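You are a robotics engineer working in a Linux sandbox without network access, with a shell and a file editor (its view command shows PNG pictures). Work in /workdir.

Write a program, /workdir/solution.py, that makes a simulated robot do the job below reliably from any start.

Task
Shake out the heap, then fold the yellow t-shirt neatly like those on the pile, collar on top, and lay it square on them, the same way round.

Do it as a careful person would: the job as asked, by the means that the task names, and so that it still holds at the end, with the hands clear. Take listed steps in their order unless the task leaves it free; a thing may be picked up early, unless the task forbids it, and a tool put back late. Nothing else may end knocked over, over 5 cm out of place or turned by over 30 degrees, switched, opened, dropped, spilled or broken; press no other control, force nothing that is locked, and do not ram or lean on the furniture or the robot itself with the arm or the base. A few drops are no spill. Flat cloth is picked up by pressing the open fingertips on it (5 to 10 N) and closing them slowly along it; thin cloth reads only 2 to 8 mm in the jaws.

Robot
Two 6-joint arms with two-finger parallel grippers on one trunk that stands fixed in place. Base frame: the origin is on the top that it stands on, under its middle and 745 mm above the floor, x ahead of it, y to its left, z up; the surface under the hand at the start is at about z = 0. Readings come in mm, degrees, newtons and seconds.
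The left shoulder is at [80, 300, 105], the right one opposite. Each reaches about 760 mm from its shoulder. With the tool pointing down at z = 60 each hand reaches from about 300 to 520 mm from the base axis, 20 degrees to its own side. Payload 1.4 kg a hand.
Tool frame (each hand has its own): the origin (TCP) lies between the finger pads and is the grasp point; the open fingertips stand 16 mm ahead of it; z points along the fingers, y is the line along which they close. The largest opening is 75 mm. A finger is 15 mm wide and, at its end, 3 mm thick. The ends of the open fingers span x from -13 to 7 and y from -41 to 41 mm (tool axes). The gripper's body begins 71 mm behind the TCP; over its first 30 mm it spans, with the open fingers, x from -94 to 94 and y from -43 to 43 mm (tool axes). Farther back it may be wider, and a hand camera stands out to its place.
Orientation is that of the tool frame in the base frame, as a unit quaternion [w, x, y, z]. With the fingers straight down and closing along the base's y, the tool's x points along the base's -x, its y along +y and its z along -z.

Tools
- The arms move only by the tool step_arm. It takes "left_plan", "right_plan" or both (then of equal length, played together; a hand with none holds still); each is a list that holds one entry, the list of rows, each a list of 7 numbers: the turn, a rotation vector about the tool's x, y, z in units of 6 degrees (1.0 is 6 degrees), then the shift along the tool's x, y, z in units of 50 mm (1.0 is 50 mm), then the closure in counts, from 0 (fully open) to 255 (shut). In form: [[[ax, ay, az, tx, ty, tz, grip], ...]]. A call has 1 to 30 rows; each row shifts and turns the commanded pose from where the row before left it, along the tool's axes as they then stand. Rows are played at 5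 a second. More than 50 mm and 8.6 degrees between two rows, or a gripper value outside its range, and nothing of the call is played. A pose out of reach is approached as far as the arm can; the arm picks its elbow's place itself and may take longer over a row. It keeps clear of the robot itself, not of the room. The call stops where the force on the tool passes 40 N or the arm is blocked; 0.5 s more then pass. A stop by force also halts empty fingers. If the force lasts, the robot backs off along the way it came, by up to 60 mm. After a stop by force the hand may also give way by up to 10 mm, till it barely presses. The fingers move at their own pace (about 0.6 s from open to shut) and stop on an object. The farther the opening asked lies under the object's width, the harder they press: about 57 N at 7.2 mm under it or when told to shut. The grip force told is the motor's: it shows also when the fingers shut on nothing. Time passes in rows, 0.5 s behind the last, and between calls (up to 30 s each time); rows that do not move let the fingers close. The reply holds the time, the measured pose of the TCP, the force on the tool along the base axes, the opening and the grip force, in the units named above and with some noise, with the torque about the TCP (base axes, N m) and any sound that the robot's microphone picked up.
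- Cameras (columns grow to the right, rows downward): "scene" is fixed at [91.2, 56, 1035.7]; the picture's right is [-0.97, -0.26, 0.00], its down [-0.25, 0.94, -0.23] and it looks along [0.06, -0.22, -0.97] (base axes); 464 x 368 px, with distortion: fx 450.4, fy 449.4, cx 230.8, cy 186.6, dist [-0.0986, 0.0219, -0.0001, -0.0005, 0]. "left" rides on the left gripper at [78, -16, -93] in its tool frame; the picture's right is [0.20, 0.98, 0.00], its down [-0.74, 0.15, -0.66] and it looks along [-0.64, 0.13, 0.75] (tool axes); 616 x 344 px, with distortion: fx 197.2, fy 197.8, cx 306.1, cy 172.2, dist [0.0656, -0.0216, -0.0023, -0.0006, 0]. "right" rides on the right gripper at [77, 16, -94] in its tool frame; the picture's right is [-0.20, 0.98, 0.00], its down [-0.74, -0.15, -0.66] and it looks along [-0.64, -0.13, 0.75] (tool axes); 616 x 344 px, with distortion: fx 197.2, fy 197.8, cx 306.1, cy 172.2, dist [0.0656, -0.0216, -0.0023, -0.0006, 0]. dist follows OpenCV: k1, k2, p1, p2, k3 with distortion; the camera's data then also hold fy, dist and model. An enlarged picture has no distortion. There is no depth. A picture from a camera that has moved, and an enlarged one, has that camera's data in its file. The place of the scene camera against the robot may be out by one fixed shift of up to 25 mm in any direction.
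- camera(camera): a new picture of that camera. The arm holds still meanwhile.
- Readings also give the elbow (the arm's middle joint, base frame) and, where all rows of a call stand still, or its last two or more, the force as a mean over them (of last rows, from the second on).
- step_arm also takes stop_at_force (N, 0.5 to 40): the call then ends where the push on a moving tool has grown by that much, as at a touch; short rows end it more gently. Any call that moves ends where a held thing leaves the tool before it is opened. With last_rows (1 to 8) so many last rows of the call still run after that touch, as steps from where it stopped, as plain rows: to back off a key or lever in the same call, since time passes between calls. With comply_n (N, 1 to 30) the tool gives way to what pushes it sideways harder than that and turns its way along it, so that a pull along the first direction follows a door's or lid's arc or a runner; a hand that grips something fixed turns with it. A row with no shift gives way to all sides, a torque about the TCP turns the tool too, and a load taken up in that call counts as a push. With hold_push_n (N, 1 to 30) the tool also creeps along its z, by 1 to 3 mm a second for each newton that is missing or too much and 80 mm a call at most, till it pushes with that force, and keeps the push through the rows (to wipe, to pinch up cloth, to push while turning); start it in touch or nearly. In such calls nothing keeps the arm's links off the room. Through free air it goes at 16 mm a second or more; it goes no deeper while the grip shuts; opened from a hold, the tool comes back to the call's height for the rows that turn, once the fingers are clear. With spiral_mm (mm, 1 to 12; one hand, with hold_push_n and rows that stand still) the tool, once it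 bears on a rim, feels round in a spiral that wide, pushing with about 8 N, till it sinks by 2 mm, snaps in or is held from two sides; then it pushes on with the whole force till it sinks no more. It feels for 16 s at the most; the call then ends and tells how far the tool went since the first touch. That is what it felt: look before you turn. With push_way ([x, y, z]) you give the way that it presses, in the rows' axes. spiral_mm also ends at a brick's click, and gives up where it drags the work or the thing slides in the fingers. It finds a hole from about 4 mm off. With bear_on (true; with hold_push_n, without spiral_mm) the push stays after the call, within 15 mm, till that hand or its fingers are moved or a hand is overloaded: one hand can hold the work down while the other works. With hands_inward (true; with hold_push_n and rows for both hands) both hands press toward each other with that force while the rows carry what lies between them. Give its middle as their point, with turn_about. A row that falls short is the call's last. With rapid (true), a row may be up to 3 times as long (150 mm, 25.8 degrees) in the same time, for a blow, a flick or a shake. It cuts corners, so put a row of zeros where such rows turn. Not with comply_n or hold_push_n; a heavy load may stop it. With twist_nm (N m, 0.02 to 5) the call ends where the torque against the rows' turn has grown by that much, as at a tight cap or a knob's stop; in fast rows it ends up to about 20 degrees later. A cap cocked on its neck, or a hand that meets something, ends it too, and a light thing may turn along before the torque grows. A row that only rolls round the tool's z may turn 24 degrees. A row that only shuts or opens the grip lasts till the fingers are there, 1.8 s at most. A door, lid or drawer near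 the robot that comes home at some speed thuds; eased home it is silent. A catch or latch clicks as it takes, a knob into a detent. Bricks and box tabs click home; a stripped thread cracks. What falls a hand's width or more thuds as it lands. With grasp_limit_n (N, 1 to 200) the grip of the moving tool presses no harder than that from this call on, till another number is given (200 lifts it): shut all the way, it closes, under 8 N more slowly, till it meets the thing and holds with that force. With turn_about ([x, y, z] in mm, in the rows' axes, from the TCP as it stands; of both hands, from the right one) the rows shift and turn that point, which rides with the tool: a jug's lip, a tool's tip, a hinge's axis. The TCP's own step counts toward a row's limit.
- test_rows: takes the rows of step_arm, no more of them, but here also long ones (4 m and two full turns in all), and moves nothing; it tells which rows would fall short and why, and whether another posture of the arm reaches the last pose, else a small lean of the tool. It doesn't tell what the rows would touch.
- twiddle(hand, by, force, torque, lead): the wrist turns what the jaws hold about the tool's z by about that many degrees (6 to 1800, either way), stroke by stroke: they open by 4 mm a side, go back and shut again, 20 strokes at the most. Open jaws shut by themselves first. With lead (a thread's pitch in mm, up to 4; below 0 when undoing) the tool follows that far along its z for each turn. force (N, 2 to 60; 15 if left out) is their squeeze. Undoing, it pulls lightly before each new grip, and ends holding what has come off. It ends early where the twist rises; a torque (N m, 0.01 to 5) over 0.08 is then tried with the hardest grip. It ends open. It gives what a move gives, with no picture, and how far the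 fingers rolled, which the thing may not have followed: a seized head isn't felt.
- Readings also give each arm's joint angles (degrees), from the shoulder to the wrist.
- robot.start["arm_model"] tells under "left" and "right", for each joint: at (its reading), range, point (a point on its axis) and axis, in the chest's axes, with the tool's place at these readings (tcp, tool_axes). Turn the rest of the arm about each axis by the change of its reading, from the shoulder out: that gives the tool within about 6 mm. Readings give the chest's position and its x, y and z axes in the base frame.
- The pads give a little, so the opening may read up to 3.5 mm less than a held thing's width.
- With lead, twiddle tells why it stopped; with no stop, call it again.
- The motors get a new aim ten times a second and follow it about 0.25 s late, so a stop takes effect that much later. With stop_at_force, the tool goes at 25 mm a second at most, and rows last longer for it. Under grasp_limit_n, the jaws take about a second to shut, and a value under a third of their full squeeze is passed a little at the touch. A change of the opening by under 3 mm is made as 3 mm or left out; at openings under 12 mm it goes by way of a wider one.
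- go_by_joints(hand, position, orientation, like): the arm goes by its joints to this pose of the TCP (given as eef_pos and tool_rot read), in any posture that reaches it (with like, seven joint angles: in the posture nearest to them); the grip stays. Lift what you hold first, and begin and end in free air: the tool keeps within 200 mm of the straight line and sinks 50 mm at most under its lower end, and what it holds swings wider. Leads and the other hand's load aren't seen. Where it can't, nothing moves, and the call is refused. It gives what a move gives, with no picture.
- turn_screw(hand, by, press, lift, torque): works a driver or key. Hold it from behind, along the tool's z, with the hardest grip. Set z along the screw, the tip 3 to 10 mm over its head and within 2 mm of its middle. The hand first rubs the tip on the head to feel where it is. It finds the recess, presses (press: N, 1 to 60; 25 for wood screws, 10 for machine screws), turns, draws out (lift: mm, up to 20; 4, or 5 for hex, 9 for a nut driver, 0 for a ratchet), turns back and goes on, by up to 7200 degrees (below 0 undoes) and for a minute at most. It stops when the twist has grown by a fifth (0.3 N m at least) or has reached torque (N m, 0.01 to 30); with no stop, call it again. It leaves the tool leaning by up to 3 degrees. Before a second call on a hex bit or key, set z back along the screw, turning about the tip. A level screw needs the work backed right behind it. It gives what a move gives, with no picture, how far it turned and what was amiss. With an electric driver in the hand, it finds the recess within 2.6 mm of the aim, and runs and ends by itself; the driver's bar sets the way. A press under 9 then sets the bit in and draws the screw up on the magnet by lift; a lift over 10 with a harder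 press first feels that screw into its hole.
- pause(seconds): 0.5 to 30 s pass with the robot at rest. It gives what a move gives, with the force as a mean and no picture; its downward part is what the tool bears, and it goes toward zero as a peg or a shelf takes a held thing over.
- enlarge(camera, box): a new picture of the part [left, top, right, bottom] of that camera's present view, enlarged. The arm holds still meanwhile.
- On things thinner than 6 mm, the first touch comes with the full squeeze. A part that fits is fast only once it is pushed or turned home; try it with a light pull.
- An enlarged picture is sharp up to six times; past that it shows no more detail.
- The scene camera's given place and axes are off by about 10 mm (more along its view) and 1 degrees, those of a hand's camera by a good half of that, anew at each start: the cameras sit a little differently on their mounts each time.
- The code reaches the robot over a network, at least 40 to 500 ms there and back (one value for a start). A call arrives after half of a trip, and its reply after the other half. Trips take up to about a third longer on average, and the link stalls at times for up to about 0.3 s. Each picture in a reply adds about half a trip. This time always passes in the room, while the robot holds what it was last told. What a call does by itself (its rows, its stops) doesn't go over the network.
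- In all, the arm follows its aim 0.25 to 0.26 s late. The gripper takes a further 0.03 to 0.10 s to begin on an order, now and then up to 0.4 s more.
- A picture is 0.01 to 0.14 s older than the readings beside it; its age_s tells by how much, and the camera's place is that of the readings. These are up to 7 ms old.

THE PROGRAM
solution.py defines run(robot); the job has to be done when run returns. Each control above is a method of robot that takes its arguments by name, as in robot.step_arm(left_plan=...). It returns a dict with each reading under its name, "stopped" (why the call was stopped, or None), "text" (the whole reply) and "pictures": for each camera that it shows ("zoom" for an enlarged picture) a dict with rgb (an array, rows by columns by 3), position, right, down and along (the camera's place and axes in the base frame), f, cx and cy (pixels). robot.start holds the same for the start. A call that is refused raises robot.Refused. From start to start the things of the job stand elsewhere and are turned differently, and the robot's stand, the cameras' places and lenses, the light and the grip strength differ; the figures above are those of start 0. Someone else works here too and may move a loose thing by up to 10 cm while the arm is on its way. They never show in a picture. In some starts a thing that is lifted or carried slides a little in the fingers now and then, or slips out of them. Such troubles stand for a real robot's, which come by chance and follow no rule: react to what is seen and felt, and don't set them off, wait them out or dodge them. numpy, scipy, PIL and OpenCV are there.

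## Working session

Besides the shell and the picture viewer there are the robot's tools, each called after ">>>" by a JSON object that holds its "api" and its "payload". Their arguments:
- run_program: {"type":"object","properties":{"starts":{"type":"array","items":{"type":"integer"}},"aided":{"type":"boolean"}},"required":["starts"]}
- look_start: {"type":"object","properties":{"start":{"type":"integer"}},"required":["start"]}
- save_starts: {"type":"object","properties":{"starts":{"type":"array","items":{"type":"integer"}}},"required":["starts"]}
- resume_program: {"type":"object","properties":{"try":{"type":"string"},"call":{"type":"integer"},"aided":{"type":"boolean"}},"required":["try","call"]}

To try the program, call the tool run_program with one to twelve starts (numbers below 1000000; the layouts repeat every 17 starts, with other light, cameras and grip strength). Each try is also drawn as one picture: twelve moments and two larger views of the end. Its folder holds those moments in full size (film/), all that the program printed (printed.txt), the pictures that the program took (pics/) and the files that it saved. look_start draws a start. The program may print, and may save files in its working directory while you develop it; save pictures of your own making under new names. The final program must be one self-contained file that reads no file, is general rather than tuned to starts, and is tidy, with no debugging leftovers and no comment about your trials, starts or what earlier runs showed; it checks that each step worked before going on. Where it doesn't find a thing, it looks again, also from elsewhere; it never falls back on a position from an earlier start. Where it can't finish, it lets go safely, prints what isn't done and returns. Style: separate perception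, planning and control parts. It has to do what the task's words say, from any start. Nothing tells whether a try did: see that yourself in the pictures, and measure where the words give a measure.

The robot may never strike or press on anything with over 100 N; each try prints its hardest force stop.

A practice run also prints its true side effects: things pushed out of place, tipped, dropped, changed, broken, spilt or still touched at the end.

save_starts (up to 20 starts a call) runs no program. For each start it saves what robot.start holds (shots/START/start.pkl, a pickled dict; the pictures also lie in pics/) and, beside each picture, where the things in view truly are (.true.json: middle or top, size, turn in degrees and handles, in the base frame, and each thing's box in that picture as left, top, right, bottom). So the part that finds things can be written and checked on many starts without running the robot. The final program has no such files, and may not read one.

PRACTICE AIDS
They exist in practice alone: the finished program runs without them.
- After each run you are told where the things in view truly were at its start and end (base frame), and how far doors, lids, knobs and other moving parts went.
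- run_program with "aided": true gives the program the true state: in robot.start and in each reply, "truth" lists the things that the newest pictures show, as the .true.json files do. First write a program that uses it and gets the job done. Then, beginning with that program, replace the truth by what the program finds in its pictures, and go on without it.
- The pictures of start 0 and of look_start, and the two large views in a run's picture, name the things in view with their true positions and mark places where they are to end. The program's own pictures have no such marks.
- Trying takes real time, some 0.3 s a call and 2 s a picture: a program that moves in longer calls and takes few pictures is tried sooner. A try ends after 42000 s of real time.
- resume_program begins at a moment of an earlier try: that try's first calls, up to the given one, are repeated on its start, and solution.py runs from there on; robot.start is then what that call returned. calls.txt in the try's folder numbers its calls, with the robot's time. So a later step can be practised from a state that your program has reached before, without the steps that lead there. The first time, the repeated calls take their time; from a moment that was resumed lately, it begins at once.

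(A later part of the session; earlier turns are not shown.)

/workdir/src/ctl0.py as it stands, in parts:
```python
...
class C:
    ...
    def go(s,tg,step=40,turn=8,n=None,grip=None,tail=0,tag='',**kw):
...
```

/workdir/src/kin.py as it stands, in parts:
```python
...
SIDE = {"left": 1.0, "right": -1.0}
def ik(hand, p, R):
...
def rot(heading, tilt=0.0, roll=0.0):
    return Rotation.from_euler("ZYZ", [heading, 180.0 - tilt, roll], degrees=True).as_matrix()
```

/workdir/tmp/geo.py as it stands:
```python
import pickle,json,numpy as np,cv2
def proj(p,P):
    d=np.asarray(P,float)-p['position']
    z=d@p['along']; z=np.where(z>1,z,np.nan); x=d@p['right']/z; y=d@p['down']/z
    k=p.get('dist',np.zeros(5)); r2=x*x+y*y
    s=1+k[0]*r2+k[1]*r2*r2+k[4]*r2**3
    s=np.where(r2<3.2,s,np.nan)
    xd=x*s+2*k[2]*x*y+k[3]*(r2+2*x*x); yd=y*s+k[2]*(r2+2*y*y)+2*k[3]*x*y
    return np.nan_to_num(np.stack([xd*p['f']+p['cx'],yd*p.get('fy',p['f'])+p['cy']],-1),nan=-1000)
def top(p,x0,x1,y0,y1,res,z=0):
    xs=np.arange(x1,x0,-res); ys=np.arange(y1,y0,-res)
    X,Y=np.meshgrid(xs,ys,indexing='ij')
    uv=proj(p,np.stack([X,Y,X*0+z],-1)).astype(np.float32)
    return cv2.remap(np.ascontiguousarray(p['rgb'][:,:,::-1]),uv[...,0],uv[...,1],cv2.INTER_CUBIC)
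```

View /workdir/tmp/a.png

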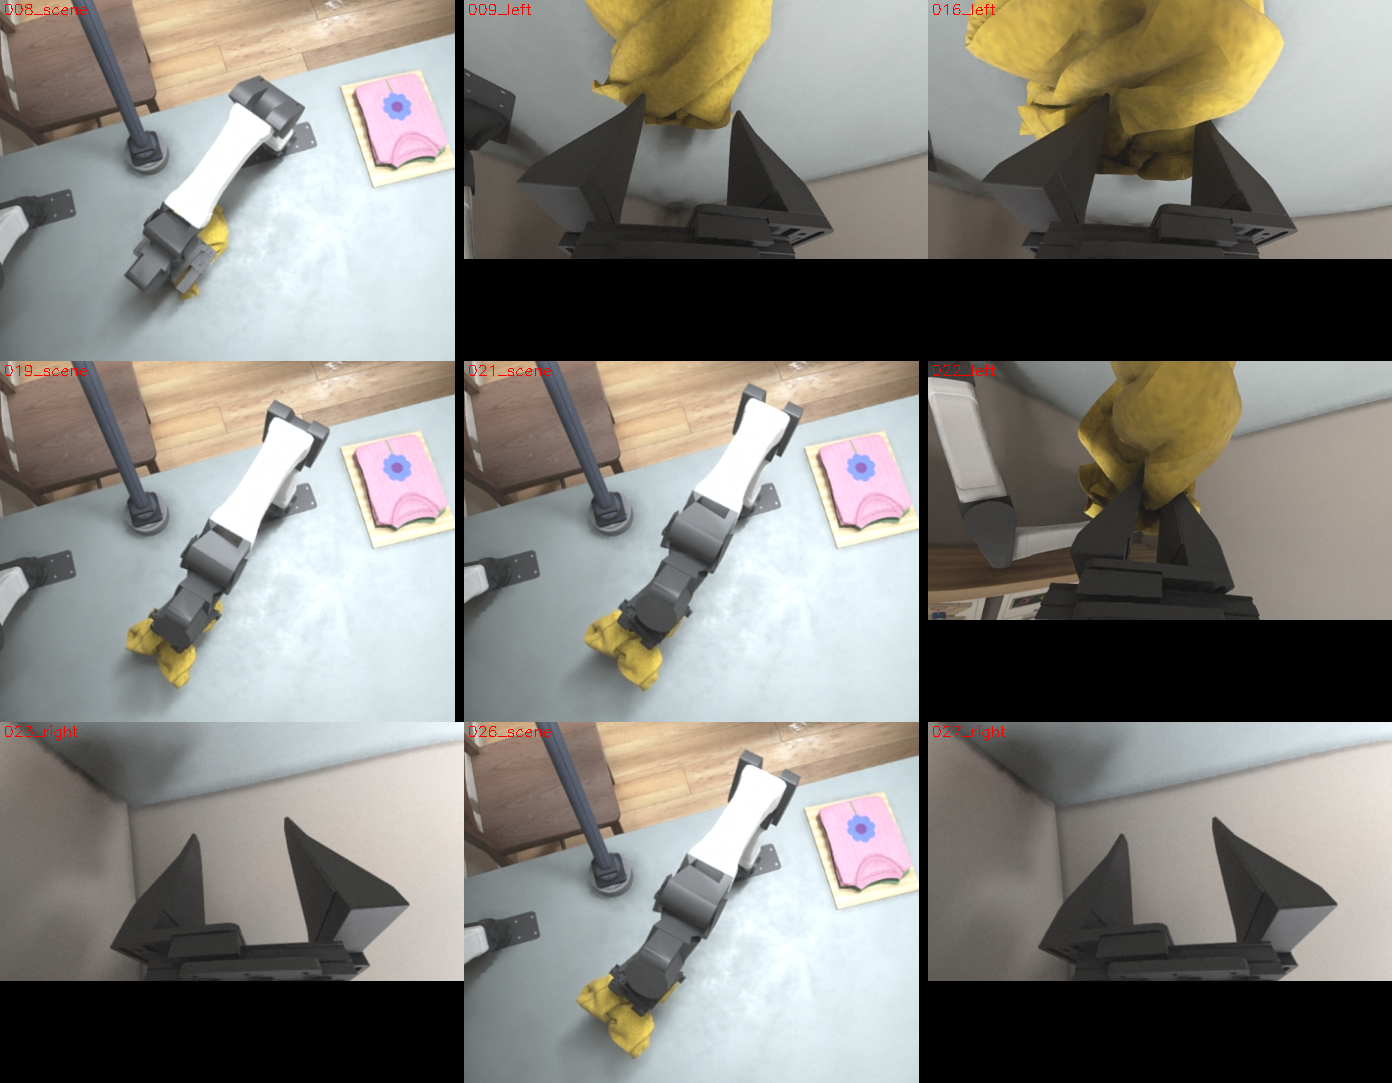

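View /workdir/tmp/a.png

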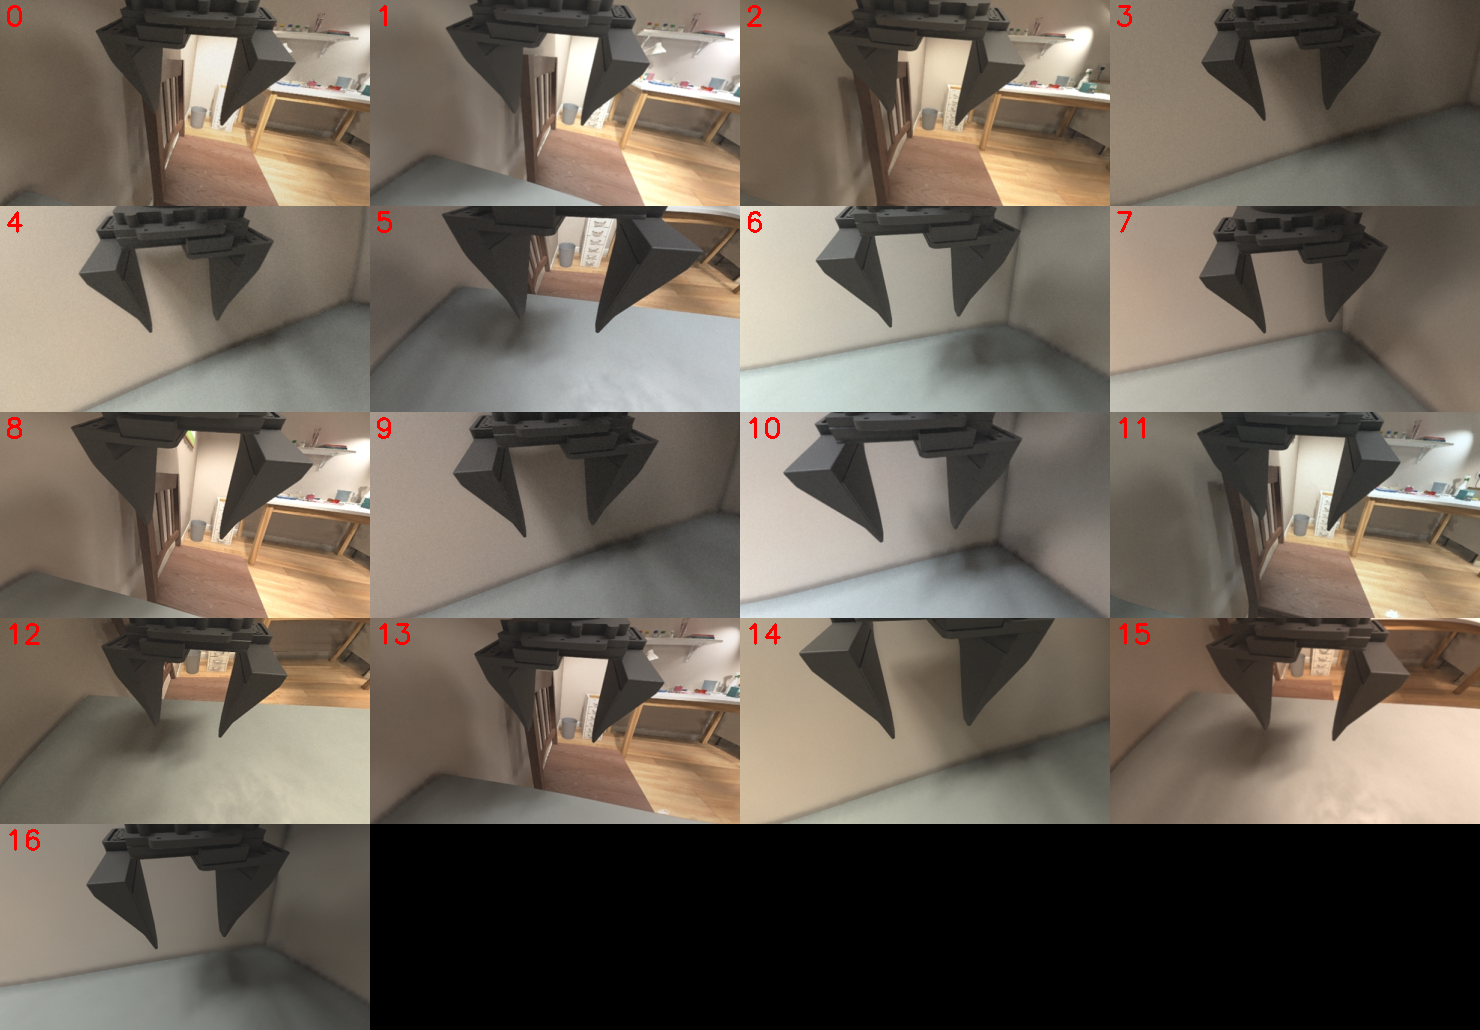

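View /workdir/tmp/b.png

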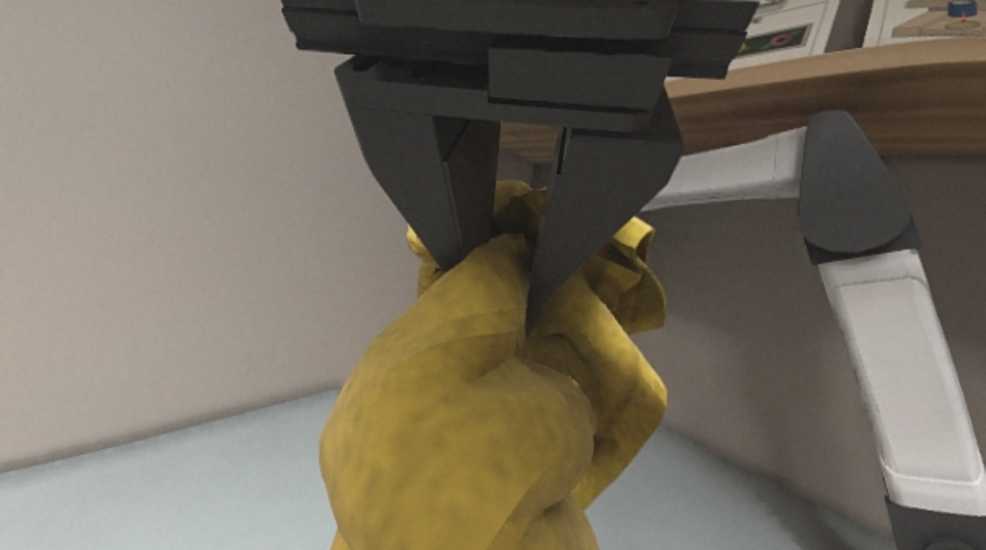

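```bash
cd /workdir; cat >> tmp/geo.py <<'E'
def ray(p,uv):
    K=np.array([[p['f'],0,p['cx']],[0,p.get('fy',p['f']),p['cy']],[0,0,1]])
    n=cv2.undistortPoints(np.array(uv,float).reshape(-1,1,2),K,np.array(p.get('dist',np.zeros(5)),float)).reshape(-1,2)
    return n[:,:1]*p['right']+n[:,1:]*p['down']+p['along']
def hit(p,uv,z=0):
    r=ray(p,uv); return p['position']+r*((z-p['position'][2])/r[:,2:])
def load(f):
    p={k:(np.array(v) if isinstance(v,list) else v) for k,v in json.load(open(f[:-4]+'.json')).items()}
    p['rgb']=cv2.imread(f)[:,:,::-1].copy(); return p
E
cat > tmp/m.py <<'E'
from geo import *
for s,(u,v) in {0:(22,192),1:(60,156),4:(352,91),5:(88,81),6:(268,117),7:(232,122),8:(27,159),9:(352,98),10:(257,128),12:(90,78),13:(68,155),15:(82,74),16:(265,120)}.items():
    d=pickle.load(open(f'shots/{s}/start.pkl','rb'))
    h='right' if s in (3,4,6,7,9,10,14,16) else 'left'
    print(s,hit(d['pictures'][h],[615-u*616/370,343-v*344/206]).round())
E
python3 tmp/m.py
cat > solution.py <<'E'
import sys,os; sys.path.insert(0,'/workdir/src')
from ctl0 import *
def run(robot):
    s=int(os.getcwd().split('start')[-1])%17
    print('begin',time.strftime('%X'))
    c=C(robot); H='left' if s in (3,4,6,7,9,10,14,16) else 'right'; g=SIDE[H]
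    c.go({H:([380,g*300,300],rot(0,60))})
    c.go({H:([400,g*100,400],rot(-g*50,90))}); robot.camera(camera=H)
    c.go({H:([250,g*30,330],rot(-g*80,110))}); robot.camera(camera=H)
    c.go({H:([250,g*30,480],rot(-g*80,110))}); robot.camera(camera=H)
    c.go({H:([380,g*300,300],rot(0,60))})
    hd=g*60
    c.go({H:([60+400*np.cos(np.radians(hd)),g*300+400*np.sin(np.radians(hd)),200],rot(hd,20))}); robot.camera(camera=H); robot.camera(camera='scene')
    c.go({H:([60+250*np.cos(np.radians(hd)),g*300+250*np.sin(np.radians(hd)),220],rot(hd,15))}); robot.camera(camera=H)
    print('end',time.strftime('%X'), ' '*2000)
E
```

```text
0 [[554. 486.   0.]]
1 [[614. 508.   0.]]
4 [[ 712. -604.    0.]]
5 [[539. 617.   0.]]
6 [[ 724. -534.    0.]]
7 [[ 748. -441.    0.]]
8 [[591. 542.   0.]]
9 [[ 682. -557.    0.]]
10 [[ 704. -485.    0.]]
12 [[524. 515.   0.]]
13 [[607. 478.   0.]]
15 [[561. 656.   0.]]
16 [[ 721. -523.   -0.]]
```

>>> {"api": "run_program", "payload": {"starts": [0,5,7,9,10,12], "aided": true}}

```text
start 0: the program ran to its end; ended at 19 s after 13 calls; force stops 0; side effects: none; picture: runs/005_start0/film.png
truly, at the start (base frame, mm): yellow t-shirt middle [237.0, -42.0, 28.0], its own corners (two of the hem, then the upper outer ends) [[299.0, -62.0, 2.0], [273.0, 26.0, 2.0], [243.0, 54.0, 1.0], [279.0, -126.0, 1.0]], the middle of its top edge [137.0, -19.0, 2.0], 21% lying open; folded pink t-shirt middle [345.0, -627.0, 39.0], turned 105.0 degrees; folded green t-shirt middle [335.0, -640.0, 18.0], turned 102.0 degrees; shirt board middle [341.0, -633.0, 4.0], turned 103.0 degrees
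truly, at the end (base frame, mm): yellow t-shirt middle [237.0, -42.0, 28.0], its own corners (two of the hem, then the upper outer ends) [[299.0, -62.0, 2.0], [273.0, 26.0, 2.0], [243.0, 54.0, 1.0], [279.0, -126.0, 1.0]], the middle of its top edge [137.0, -19.0, 2.0], 21% lying open; folded pink t-shirt middle [345.0, -627.0, 39.0], turned 105.0 degrees; folded green t-shirt middle [335.0, -640.0, 18.0], turned 102.0 degrees; shirt board middle [341.0, -633.0, 4.0], turned 103.0 degrees
top=None | r p=[250.8 -31.1 480.4] err=[ 0.8 -1.1  0.4] rot=[-0.1 -0.2 -0.2] F=[-0.4, -0.4, -1.3] gap=75.1
 t=13.2 real=32 stop=None | r p=[ 380.1 -300.6  300.5] err=[ 0.1 -0.6  0.5] rot=[ 0.1 -0.3  0.2] F=[-0.6, -0.3, -0.2] gap=75.1
 t=16.1 real=38 stop=None | r p=[ 259.9 -646.1  201.2] err=[-0.1  0.3  1.2] rot=[-0.3 -0.4  0.5] F=[-1.2, 2.7, -2.4] gap=75.1
 t=18.7 real=46 stop=None | r p=[ 186.2 -516.9  220.8] err=[ 1.2 -0.4  0.8] rot=[-0.4 -0.3  0.1] F=[0.1, -0.5, -1.3] gap=75.1
end 13:46:14

start 5: the program ran to its end; ended at 18 s after 13 calls; force stops 0; side effects: none; picture: runs/005_start5/film.png
truly, at the start (base frame, mm): yellow t-shirt middle [187.0, 80.0, 28.0], its own corners (two of the hem, then the upper outer ends) [[245.0, 50.0, 2.0], [234.0, 142.0, 2.0], [209.0, 174.0, 1.0], [214.0, -9.0, 1.0]], the middle of its top edge [93.0, 120.0, 2.0], 21% lying open; folded pink t-shirt middle [309.0, -489.0, 39.0], turned 89.0 degrees; folded green t-shirt middle [299.0, -491.0, 18.0], turned 86.0 degrees; shirt board middle [303.0, -493.0, 4.0], turned 88.0 degrees
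truly, at the end (base frame, mm): yellow t-shirt middle [187.0, 80.0, 28.0], its own corners (two of the hem, then the upper outer ends) [[245.0, 50.0, 2.0], [234.0, 142.0, 2.0], [209.0, 174.0, 1.0], [214.0, -9.0, 1.0]], the middle of its top edge [93.0, 120.0, 2.0], 21% lying open; folded pink t-shirt middle [309.0, -489.0, 39.0], turned 89.0 degrees; folded green t-shirt middle [299.0, -491.0, 18.0], turned 86.0 degrees; shirt board middle [303.0, -493.0, 4.0], turned 88.0 degrees
al=19 stop=None | r p=[249.4 -32.2 480.5] err=[-0.6 -2.2  0.5] rot=[-0.2 -0.2  0.1] F=[-0.1, -0.5, -2.6] gap=75.0
 t=12.5 real=31 stop=None | r p=[ 377.8 -300.4  303.2] err=[-2.2 -0.4  3.2] rot=[ 0.2 -0.5  0.3] F=[0.9, 0.2, 1.4] gap=75.0
 t=15.3 real=37 stop=None | r p=[ 260.7 -645.2  203.8] err=[0.7 1.2 3.8] rot=[-0.4 -0.2  0.4] F=[-1.4, 2.4, -3.4] gap=75.0
 t=17.8 real=44 stop=None | r p=[ 186.4 -517.2  221.4] err=[ 1.4 -0.7  1.4] rot=[-0.3 -0.4  0.1] F=[0.2, -1.4, 1.7] gap=75.0
end 13:46:13

start 7: the program ran to its end; ended at 15 s after 13 calls; force stops 0; side effects: none; picture: runs/005_start7/film.png
truly, at the start (base frame, mm): yellow t-shirt middle [325.0, 90.0, 28.0], its own corners (two of the hem, then the upper outer ends) [[260.0, 91.0, 2.0], [309.0, 14.0, 2.0], [346.0, -5.0, 1.0], [262.0, 158.0, 1.0]], the middle of its top edge [427.0, 94.0, 2.0], 21% lying open; folded pink t-shirt middle [172.0, 663.0, 39.0], turned -69.0 degrees; folded green t-shirt middle [181.0, 672.0, 18.0], turned -72.0 degrees; shirt board middle [175.0, 670.0, 4.0], turned -70.0 degrees
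truly, at the end (base frame, mm): yellow t-shirt middle [325.0, 90.0, 28.0], its own corners (two of the hem, then the upper outer ends) [[260.0, 91.0, 2.0], [309.0, 14.0, 2.0], [346.0, -5.0, 1.0], [262.0, 158.0, 1.0]], the middle of its top edge [427.0, 94.0, 2.0], 21% lying open; folded pink t-shirt middle [172.0, 663.0, 39.0], turned -69.0 degrees; folded green t-shirt middle [181.0, 672.0, 18.0], turned -72.0 degrees; shirt board middle [175.0, 670.0, 4.0], turned -70.0 degrees
.5 real=17 stop=None | l p=[250.2  33.2 478.8] err=[ 0.2  3.2 -1.2] rot=[-0.3 -0.2  0.3] F=[-0.4, 1.2, -2.0] gap=75.0
 t=10.5 real=24 stop=None | l p=[379.5 297.8 299.4] err=[-0.5 -2.2 -0.6] rot=[-0.1 -0.3 -0.3] F=[-2.3, 0.1, -1.5] gap=75.0
 t=13.1 real=29 stop=None | l p=[259.7 647.3 199.3] err=[-0.3  0.9 -0.7] rot=[ 0.2 -0.1 -0.4] F=[-1.3, -2.2, -3.1] gap=75.0
 t=14.6 real=36 stop=None | l p=[184.6 518.  217.2] err=[-0.4  1.5 -2.8] rot=[ 0.3 -0.2 -0.2] F=[0.0, 1.3, 1.6] gap=75.0
end 13:45:58

start 9: the program ran to its end; ended at 17 s after 13 calls; force stops 0; side effects: none; picture: runs/005_start9/film.png
truly, at the start (base frame, mm): yellow t-shirt middle [258.0, 33.0, 28.0], its own corners (two of the hem, then the upper outer ends) [[205.0, 72.0, 2.0], [202.0, -20.0, 2.0], [222.0, -56.0, 1.0], [245.0, 126.0, 1.0]], the middle of its top edge [345.0, -20.0, 2.0], 21% lying open
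truly, at the end (base frame, mm): yellow t-shirt middle [258.0, 33.0, 28.0], its own corners (two of the hem, then the upper outer ends) [[205.0, 72.0, 2.0], [202.0, -20.0, 2.0], [222.0, -56.0, 1.0], [245.0, 126.0, 1.0]], the middle of its top edge [345.0, -20.0, 2.0], 21% lying open; folded pink t-shirt middle [55.0, 583.0, 39.0], turned -104.0 degrees; folded green t-shirt middle [64.0, 583.0, 18.0], turned -107.0 degrees; shirt board middle [61.0, 586.0, 4.0], turned -106.0 degrees
.3 real=18 stop=None | l p=[247.8  30.1 479.2] err=[-2.2  0.1 -0.8] rot=[-0.1 -0.  -0.2] F=[-0.8, 2.0, -2.1] gap=75.0
 t=11.7 real=29 stop=None | l p=[380.3 298.8 301.1] err=[ 0.3 -1.2  1.1] rot=[-0.5 -0.5 -0.3] F=[-0.1, -0.8, 0.6] gap=75.0
 t=14.4 real=34 stop=None | l p=[260.3 645.9 199.8] err=[ 0.3 -0.5 -0.2] rot=[ 0.4 -0.2 -0.5] F=[-1.3, -2.7, -2.6] gap=75.0
 t=16.5 real=40 stop=None | l p=[186.5 517.7 219.2] err=[ 1.5  1.2 -0.8] rot=[ 0.2 -0.2 -0. ] F=[1.2, 1.9, 1.7] gap=75.0
end 13:46:08

start 10: the program ran to its end; ended at 15 s after 13 calls; force stops 0; side effects: none; picture: runs/005_start10/film.png
truly, at the start (base frame, mm): yellow t-shirt middle [233.0, 32.0, 28.0], its own corners (two of the hem, then the upper outer ends) [[170.0, 49.0, 2.0], [199.0, -38.0, 2.0], [230.0, -65.0, 1.0], [188.0, 114.0, 1.0]], the middle of its top edge [333.0, 12.0, 2.0], 20% lying open; folded pink t-shirt middle [96.0, 604.0, 39.0], turned -92.0 degrees; folded green t-shirt middle [106.0, 605.0, 18.0], turned -94.0 degrees; shirt board middle [101.0, 608.0, 4.0], turned -93.0 degrees
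truly, at the end (base frame, mm): yellow t-shirt middle [233.0, 32.0, 28.0], its own corners (two of the hem, then the upper outer ends) [[170.0, 49.0, 2.0], [199.0, -38.0, 2.0], [230.0, -65.0, 1.0], [188.0, 114.0, 1.0]], the middle of its top edge [333.0, 12.0, 2.0], 20% lying open; folded pink t-shirt middle [96.0, 604.0, 39.0], turned -92.0 degrees; folded green t-shirt middle [106.0, 605.0, 18.0], turned -94.0 degrees; shirt board middle [101.0, 608.0, 4.0], turned -93.0 degrees
.6 real=17 stop=None | l p=[249.3  31.  478.1] err=[-0.7  1.  -1.9] rot=[ 0.  -0.2 -0.1] F=[-0.7, 0.7, -1.8] gap=75.1
 t=10.7 real=25 stop=None | l p=[379.2 298.1 300.2] err=[-0.8 -1.9  0.2] rot=[-0.1 -0.5 -0.1] F=[-1.0, 0.6, -2.1] gap=75.1
 t=13.3 real=31 stop=None | l p=[260.3 647.6 199.2] err=[ 0.3  1.2 -0.8] rot=[ 0.5 -0.5 -0.2] F=[-2.0, -2.3, -2.5] gap=75.1
 t=15.0 real=37 stop=None | l p=[185.7 517.8 218.9] err=[ 0.7  1.3 -1.1] rot=[ 0.4 -0.2 -0.3] F=[1.7, 2.2, 1.9] gap=75.1
end 13:46:04

start 12: the program ran to its end; ended at 20 s after 13 calls; force stops 0; side effects: none; picture: runs/005_start12/film.png
truly, at the start (base frame, mm): yellow t-shirt middle [169.0, 35.0, 28.0], its own corners (two of the hem, then the upper outer ends) [[227.0, 5.0, 2.0], [216.0, 96.0, 2.0], [192.0, 129.0, 1.0], [196.0, -54.0, 1.0]], the middle of its top edge [75.0, 75.0, 2.0], 20% lying open; folded pink t-shirt middle [333.0, -559.0, 39.0], turned 84.0 degrees; folded green t-shirt middle [323.0, -557.0, 18.0], turned 81.0 degrees; shirt board middle [327.0, -563.0, 4.0], turned 83.0 degrees
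truly, at the end (base frame, mm): yellow t-shirt middle [169.0, 35.0, 28.0], its own corners (two of the hem, then the upper outer ends) [[227.0, 5.0, 2.0], [216.0, 96.0, 2.0], [192.0, 129.0, 1.0], [196.0, -54.0, 1.0]], the middle of its top edge [75.0, 75.0, 2.0], 20% lying open; folded pink t-shirt middle [333.0, -559.0, 39.0], turned 84.0 degrees; folded green t-shirt middle [323.0, -557.0, 18.0], turned 81.0 degrees; shirt board middle [327.0, -563.0, 4.0], turned 83.0 degrees
 stop=None | r p=[248.8 -30.9 480.4] err=[-1.2 -0.9  0.4] rot=[ 0.3 -0.4 -0. ] F=[-0.1, -0.9, -1.6] gap=75.0
 t=13.3 real=31 stop=None | r p=[ 379.1 -299.2  301. ] err=[-0.9  0.8  1. ] rot=[ 0.3 -0.7  0.2] F=[-0.8, 0.1, -2.1] gap=75.0
 t=16.2 real=36 stop=None | r p=[ 258.6 -647.5  199.8] err=[-1.4 -1.1 -0.2] rot=[-0.3 -0.4  0.2] F=[-1.3, 3.7, -2.2] gap=75.0
 t=19.0 real=42 stop=None | r p=[ 185.1 -517.9  218.6] err=[ 0.1 -1.4 -1.4] rot=[-0.3 -0.3  0.3] F=[1.0, -1.9, 1.9] gap=75.0
end 13:46:08
```

```bash
cd /workdir; grep -E "^(begin|end)" runs/*/printed.txt | cut -c1-70; grep -l stopped runs/*/printed.txt
```

```text
runs/005_start0/printed.txt:begin 13:45:27
runs/005_start0/printed.txt:end 13:46:14                              
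runs/005_start10/printed.txt:begin 13:45:25
runs/005_start10/printed.txt:end 13:46:04                             
runs/005_start12/printed.txt:begin 13:45:25
runs/005_start12/printed.txt:end 13:46:08                             
runs/005_start5/printed.txt:begin 13:45:27
runs/005_start5/printed.txt:end 13:46:13                              
runs/005_start7/printed.txt:begin 13:45:21
runs/005_start7/printed.txt:end 13:45:58                              
runs/005_start9/printed.txt:begin 13:45:27
runs/005_start9/printed.txt:end 13:46:08                              
runs/003_start10/printed.txt
runs/004_start10/printed.txt
```

```bash
cd /workdir
cat > tmp/m.py <<'E'
from geo import *
import glob
rows=[]
for s in (7,10,0,5):
    fs=[f for f in sorted(glob.glob(f'runs/005_start{s}/pics/*.png')) if '000_' not in f and 'scene' not in f]
    rows.append(np.hstack([cv2.imread(f)[::-1,::-1][60:,60:560] for f in fs[:3]]))
cv2.imwrite('tmp/a.png',np.vstack(rows))
E
python3 tmp/m.py
```

```text
(no output)
```

View /workdir/tmp/a.png

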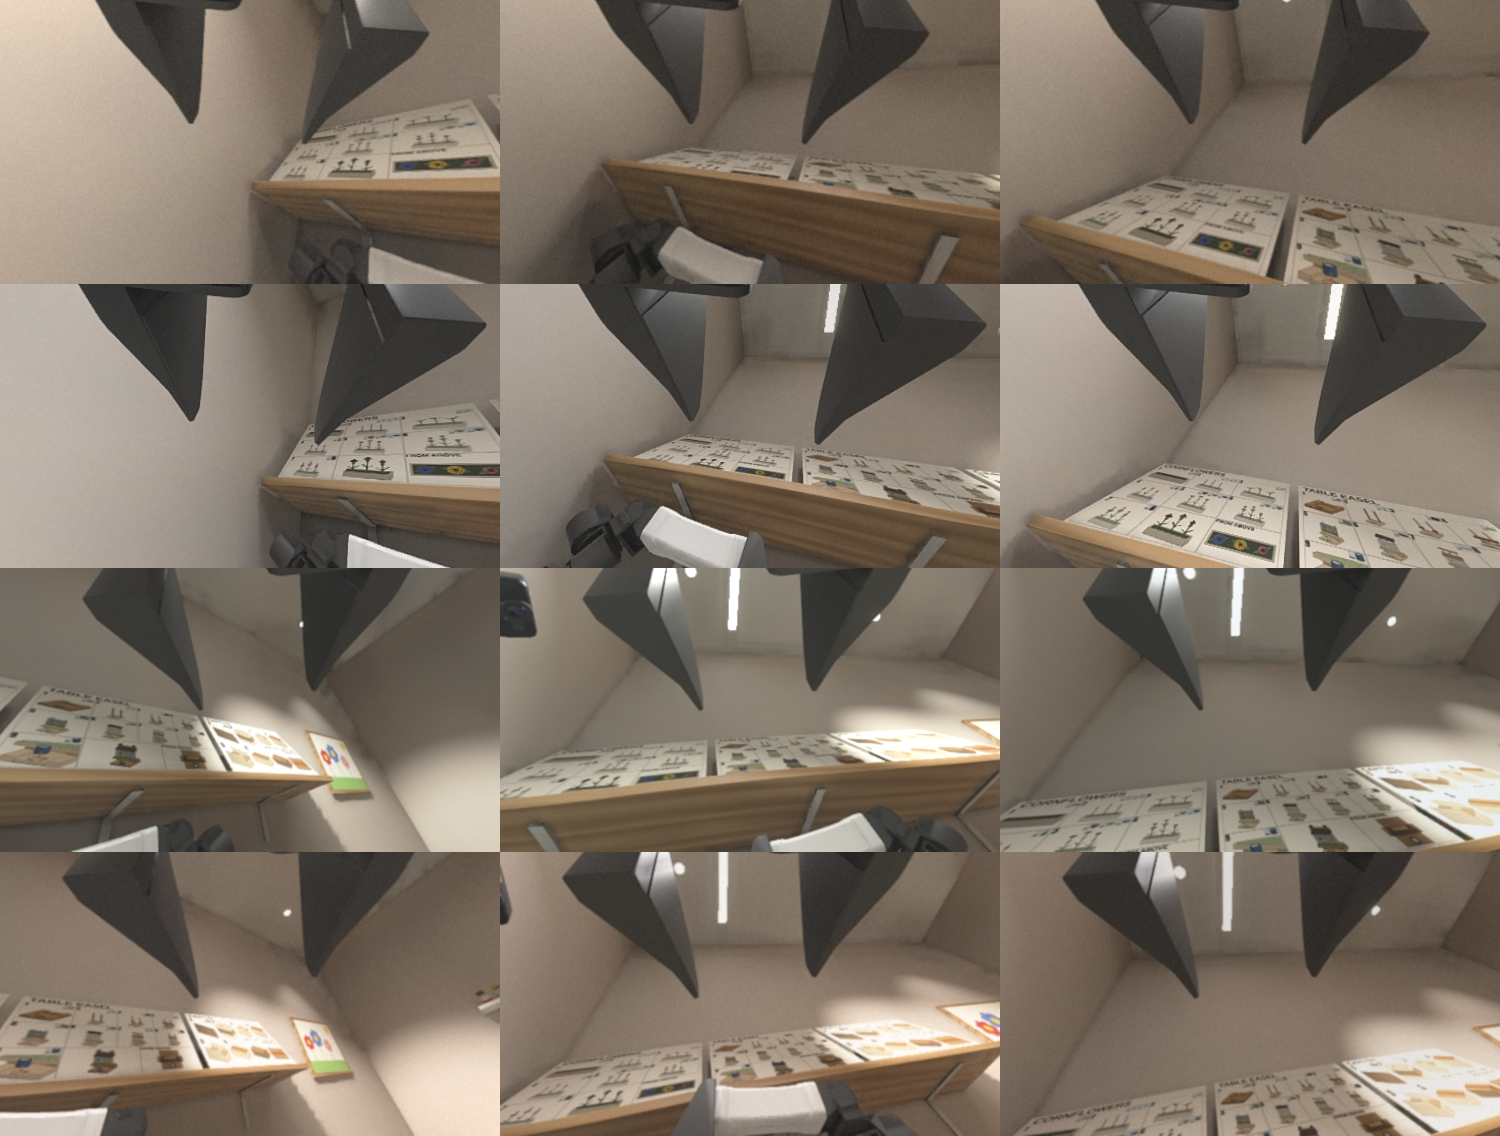

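```bash
cd /workdir; cat > tmp/m.py <<'E'
from geo import *
import glob
np.set_printoptions(precision=0,suppress=True)
E={10:[[(264,202),(490,205)],[(107,177),(495,243)],[(28,243),(180,283)]],7:[[(253,189),(490,192)],[(104,165),(495,211)],[(22,227),(200,280)]]}
B={10:[[(342,214)],[(177,200),(435,254)]],7:[[(328,200)],[(168,187),(446,237)]]}
for s in E:
    fs=[f for f in sorted(glob.glob(f'runs/005_start{s}/pics/*.png')) if '000_' not in f and 'scene' not in f]
    A=[];b=[]
    for f,pts in zip(fs,E[s]):
        p=load(f)
        for r in ray(p,[(615-u-60,343-v-60) for u,v in pts]):
            n=np.array([r[2],-r[1]]);n/=np.linalg.norm(n);A.append(n);b.append(n@p['position'][1:])
    x=np.linalg.lstsq(A,b,rcond=None)[0];print(s,x,np.array(A)@x-b)
    for f,pts in zip(fs,B[s]): print(hit(load(f),[(615-u-60,343-v-60) for u,v in pts],x[1]))
# scene pictures: shelf's front edge
for s,pts in {1:[(57,30),(58,330)],7:[(5,292),(100,362)],6:[(10,100),(180,5)],16:[(5,90),(180,5)],9:[(460,240),(385,362)],5:[(3,300),(65,365)]}.items():
    p=pickle.load(open(f'shots/{s}/start.pkl','rb'))['pictures']['scene']; print(s,hit(p,pts,420)[:,1])
import sys; sys.path.insert(0,'src')
from kin import *
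print(ik('left',[399.6,297,162],rot(0)),ik('left',[406.8,297,154.4],rot(0,2.4)),ik('left',[401.1,297,149.6],rot(0,1.)))
E
python3 tmp/m.py
```

```text
10 [-231.  478.] [  3.  15. -18.  28. -22.  -7.]
[[ 505. -319.  478.]]
[[ 470. -261.  478.]
 [ -10. -327.  478.]]
7 [-186.  484.] [ -7.  18.  -8.  17. -23.   4.]
[[ 503. -244.  484.]]
[[ 486. -229.  484.]
 [ -14. -283.  484.]]
1 [279. 271.]
7 [-249. -250.]
6 [-320. -326.]
16 [-387. -339.]
9 [-363. -336.]
5 [378. 413.]
[-0. 27. 63. 90.  0. -0.] [-0. 26. 66. 86.  0. -0.] [-0. 25. 68. 86.  0. -0.]
```

```bash
cd /workdir; cat > tmp/m.py <<'E'
import sys; sys.path.insert(0,'src')
from kin import *
from geo import *
np.set_printoptions(precision=0,suppress=True,linewidth=200)
def pts(hand,q):
    sw,sh,el,wr=np.radians(q[:4]); u=np.array([np.cos(sw),np.sin(sw),0]); k=np.array([0,0,1.])
    S=np.array([60,300*SIDE[hand],105])+20*u
    E=S+264*(np.sin(sh)*u+np.cos(sh)*k)
    a=np.sin(sh+el)*u+np.cos(sh+el)*k; n=-np.cos(sh+el)*u+np.sin(sh+el)*k
    K=E+55*a+60*n; P=E+245*a+60*n
    a2=np.sin(sh+el+wr)*u+np.cos(sh+el+wr)*k; n2=-np.cos(sh+el+wr)*u+np.sin(sh+el+wr)*k
    W=P+74*a2
    return np.array([S,E,K,P,W,W+70*n2])
for p,R in [([560.4,-303.6,142.8],rot(0,30.7)),([546.0,-322.1,152.0],Rotation.from_quat([-0.079,0.941,0.079,0.319]).as_matrix()),([596,-300,132],rot(0,29)),([398,-300,132],rot(0,0)),([389,-219,117],rot(14,0))]:
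    q=ik('right',p,R); print(q,pts('right',q)[1:].tolist() and pts('right',q)[1:].round().tolist())
ims=[]
for s,h in ((13,'right'),(2,'left'),(6,'right'),(8,'right'),(9,'right'),(7,'left')):
    d=pickle.load(open(f'shots/{s}/start.pkl','rb')); p=d['pictures']['scene']; qq=d[h+'_tool_rot']; R=Rotation.from_quat(qq[1:]+qq[:1]).as_matrix(); T=np.array(d[h+'_eef_pos'])
    P=np.vstack([pts(h,ik(h,T,R)),[T+R@v for v in ([-44,0,-105],[78,-16*SIDE[h],-93],[0,39,16],[0,-39,16])],[[0,0,0]]])
    im=cv2.resize(p['rgb'][:,:,::-1],None,fx=1,fy=1)
    for x,r in zip(P,[35,35,33,35,35,35,50,20,3,3,50]):
        uv=proj(p,x); cv2.circle(im,tuple(int(v) for v in uv),int(r*p['f']/((x-p['position'])@p['along']))+1,(0,0,255),1)
    ims.append(im)
cv2.imwrite('tmp/a.png',np.vstack([np.hstack(ims[:3]),np.hstack(ims[3:])]))
E
python3 tmp/m.py
```

```text
[-0. 34. 59. 57.  0. -0.] [[228.0, -301.0, 324.0], [286.0, -302.0, 381.0], [476.0, -303.0, 372.0], [513.0, -304.0, 308.0], [574.0, -304.0, 344.0]]
[ -7.  25.  73.  46.  16. -11.] [[191.0, -316.0, 344.0], [253.0, -323.0, 396.0], [440.0, -346.0, 370.0], [483.0, -351.0, 309.0], [539.0, -358.0, 350.0]]
[ 0. 50. 34. 68.  0.  0.] [[282.0, -300.0, 275.0], [329.0, -300.0, 341.0], [518.0, -300.0, 364.0], [554.0, -300.0, 299.0], [615.0, -300.0, 333.0]]
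[ 0. 25. 72. 83.  0.  0.] [[191.0, -300.0, 344.0], [254.0, -300.0, 397.0], [442.0, -300.0, 372.0], [442.0, -300.0, 298.0], [512.0, -300.0, 298.0]]
[14. 25. 76. 79.  0. -0.] [[187.0, -269.0, 345.0], [251.0, -253.0, 393.0], [432.0, -208.0, 357.0], [432.0, -208.0, 283.0], [500.0, -192.0, 283.0]]
```

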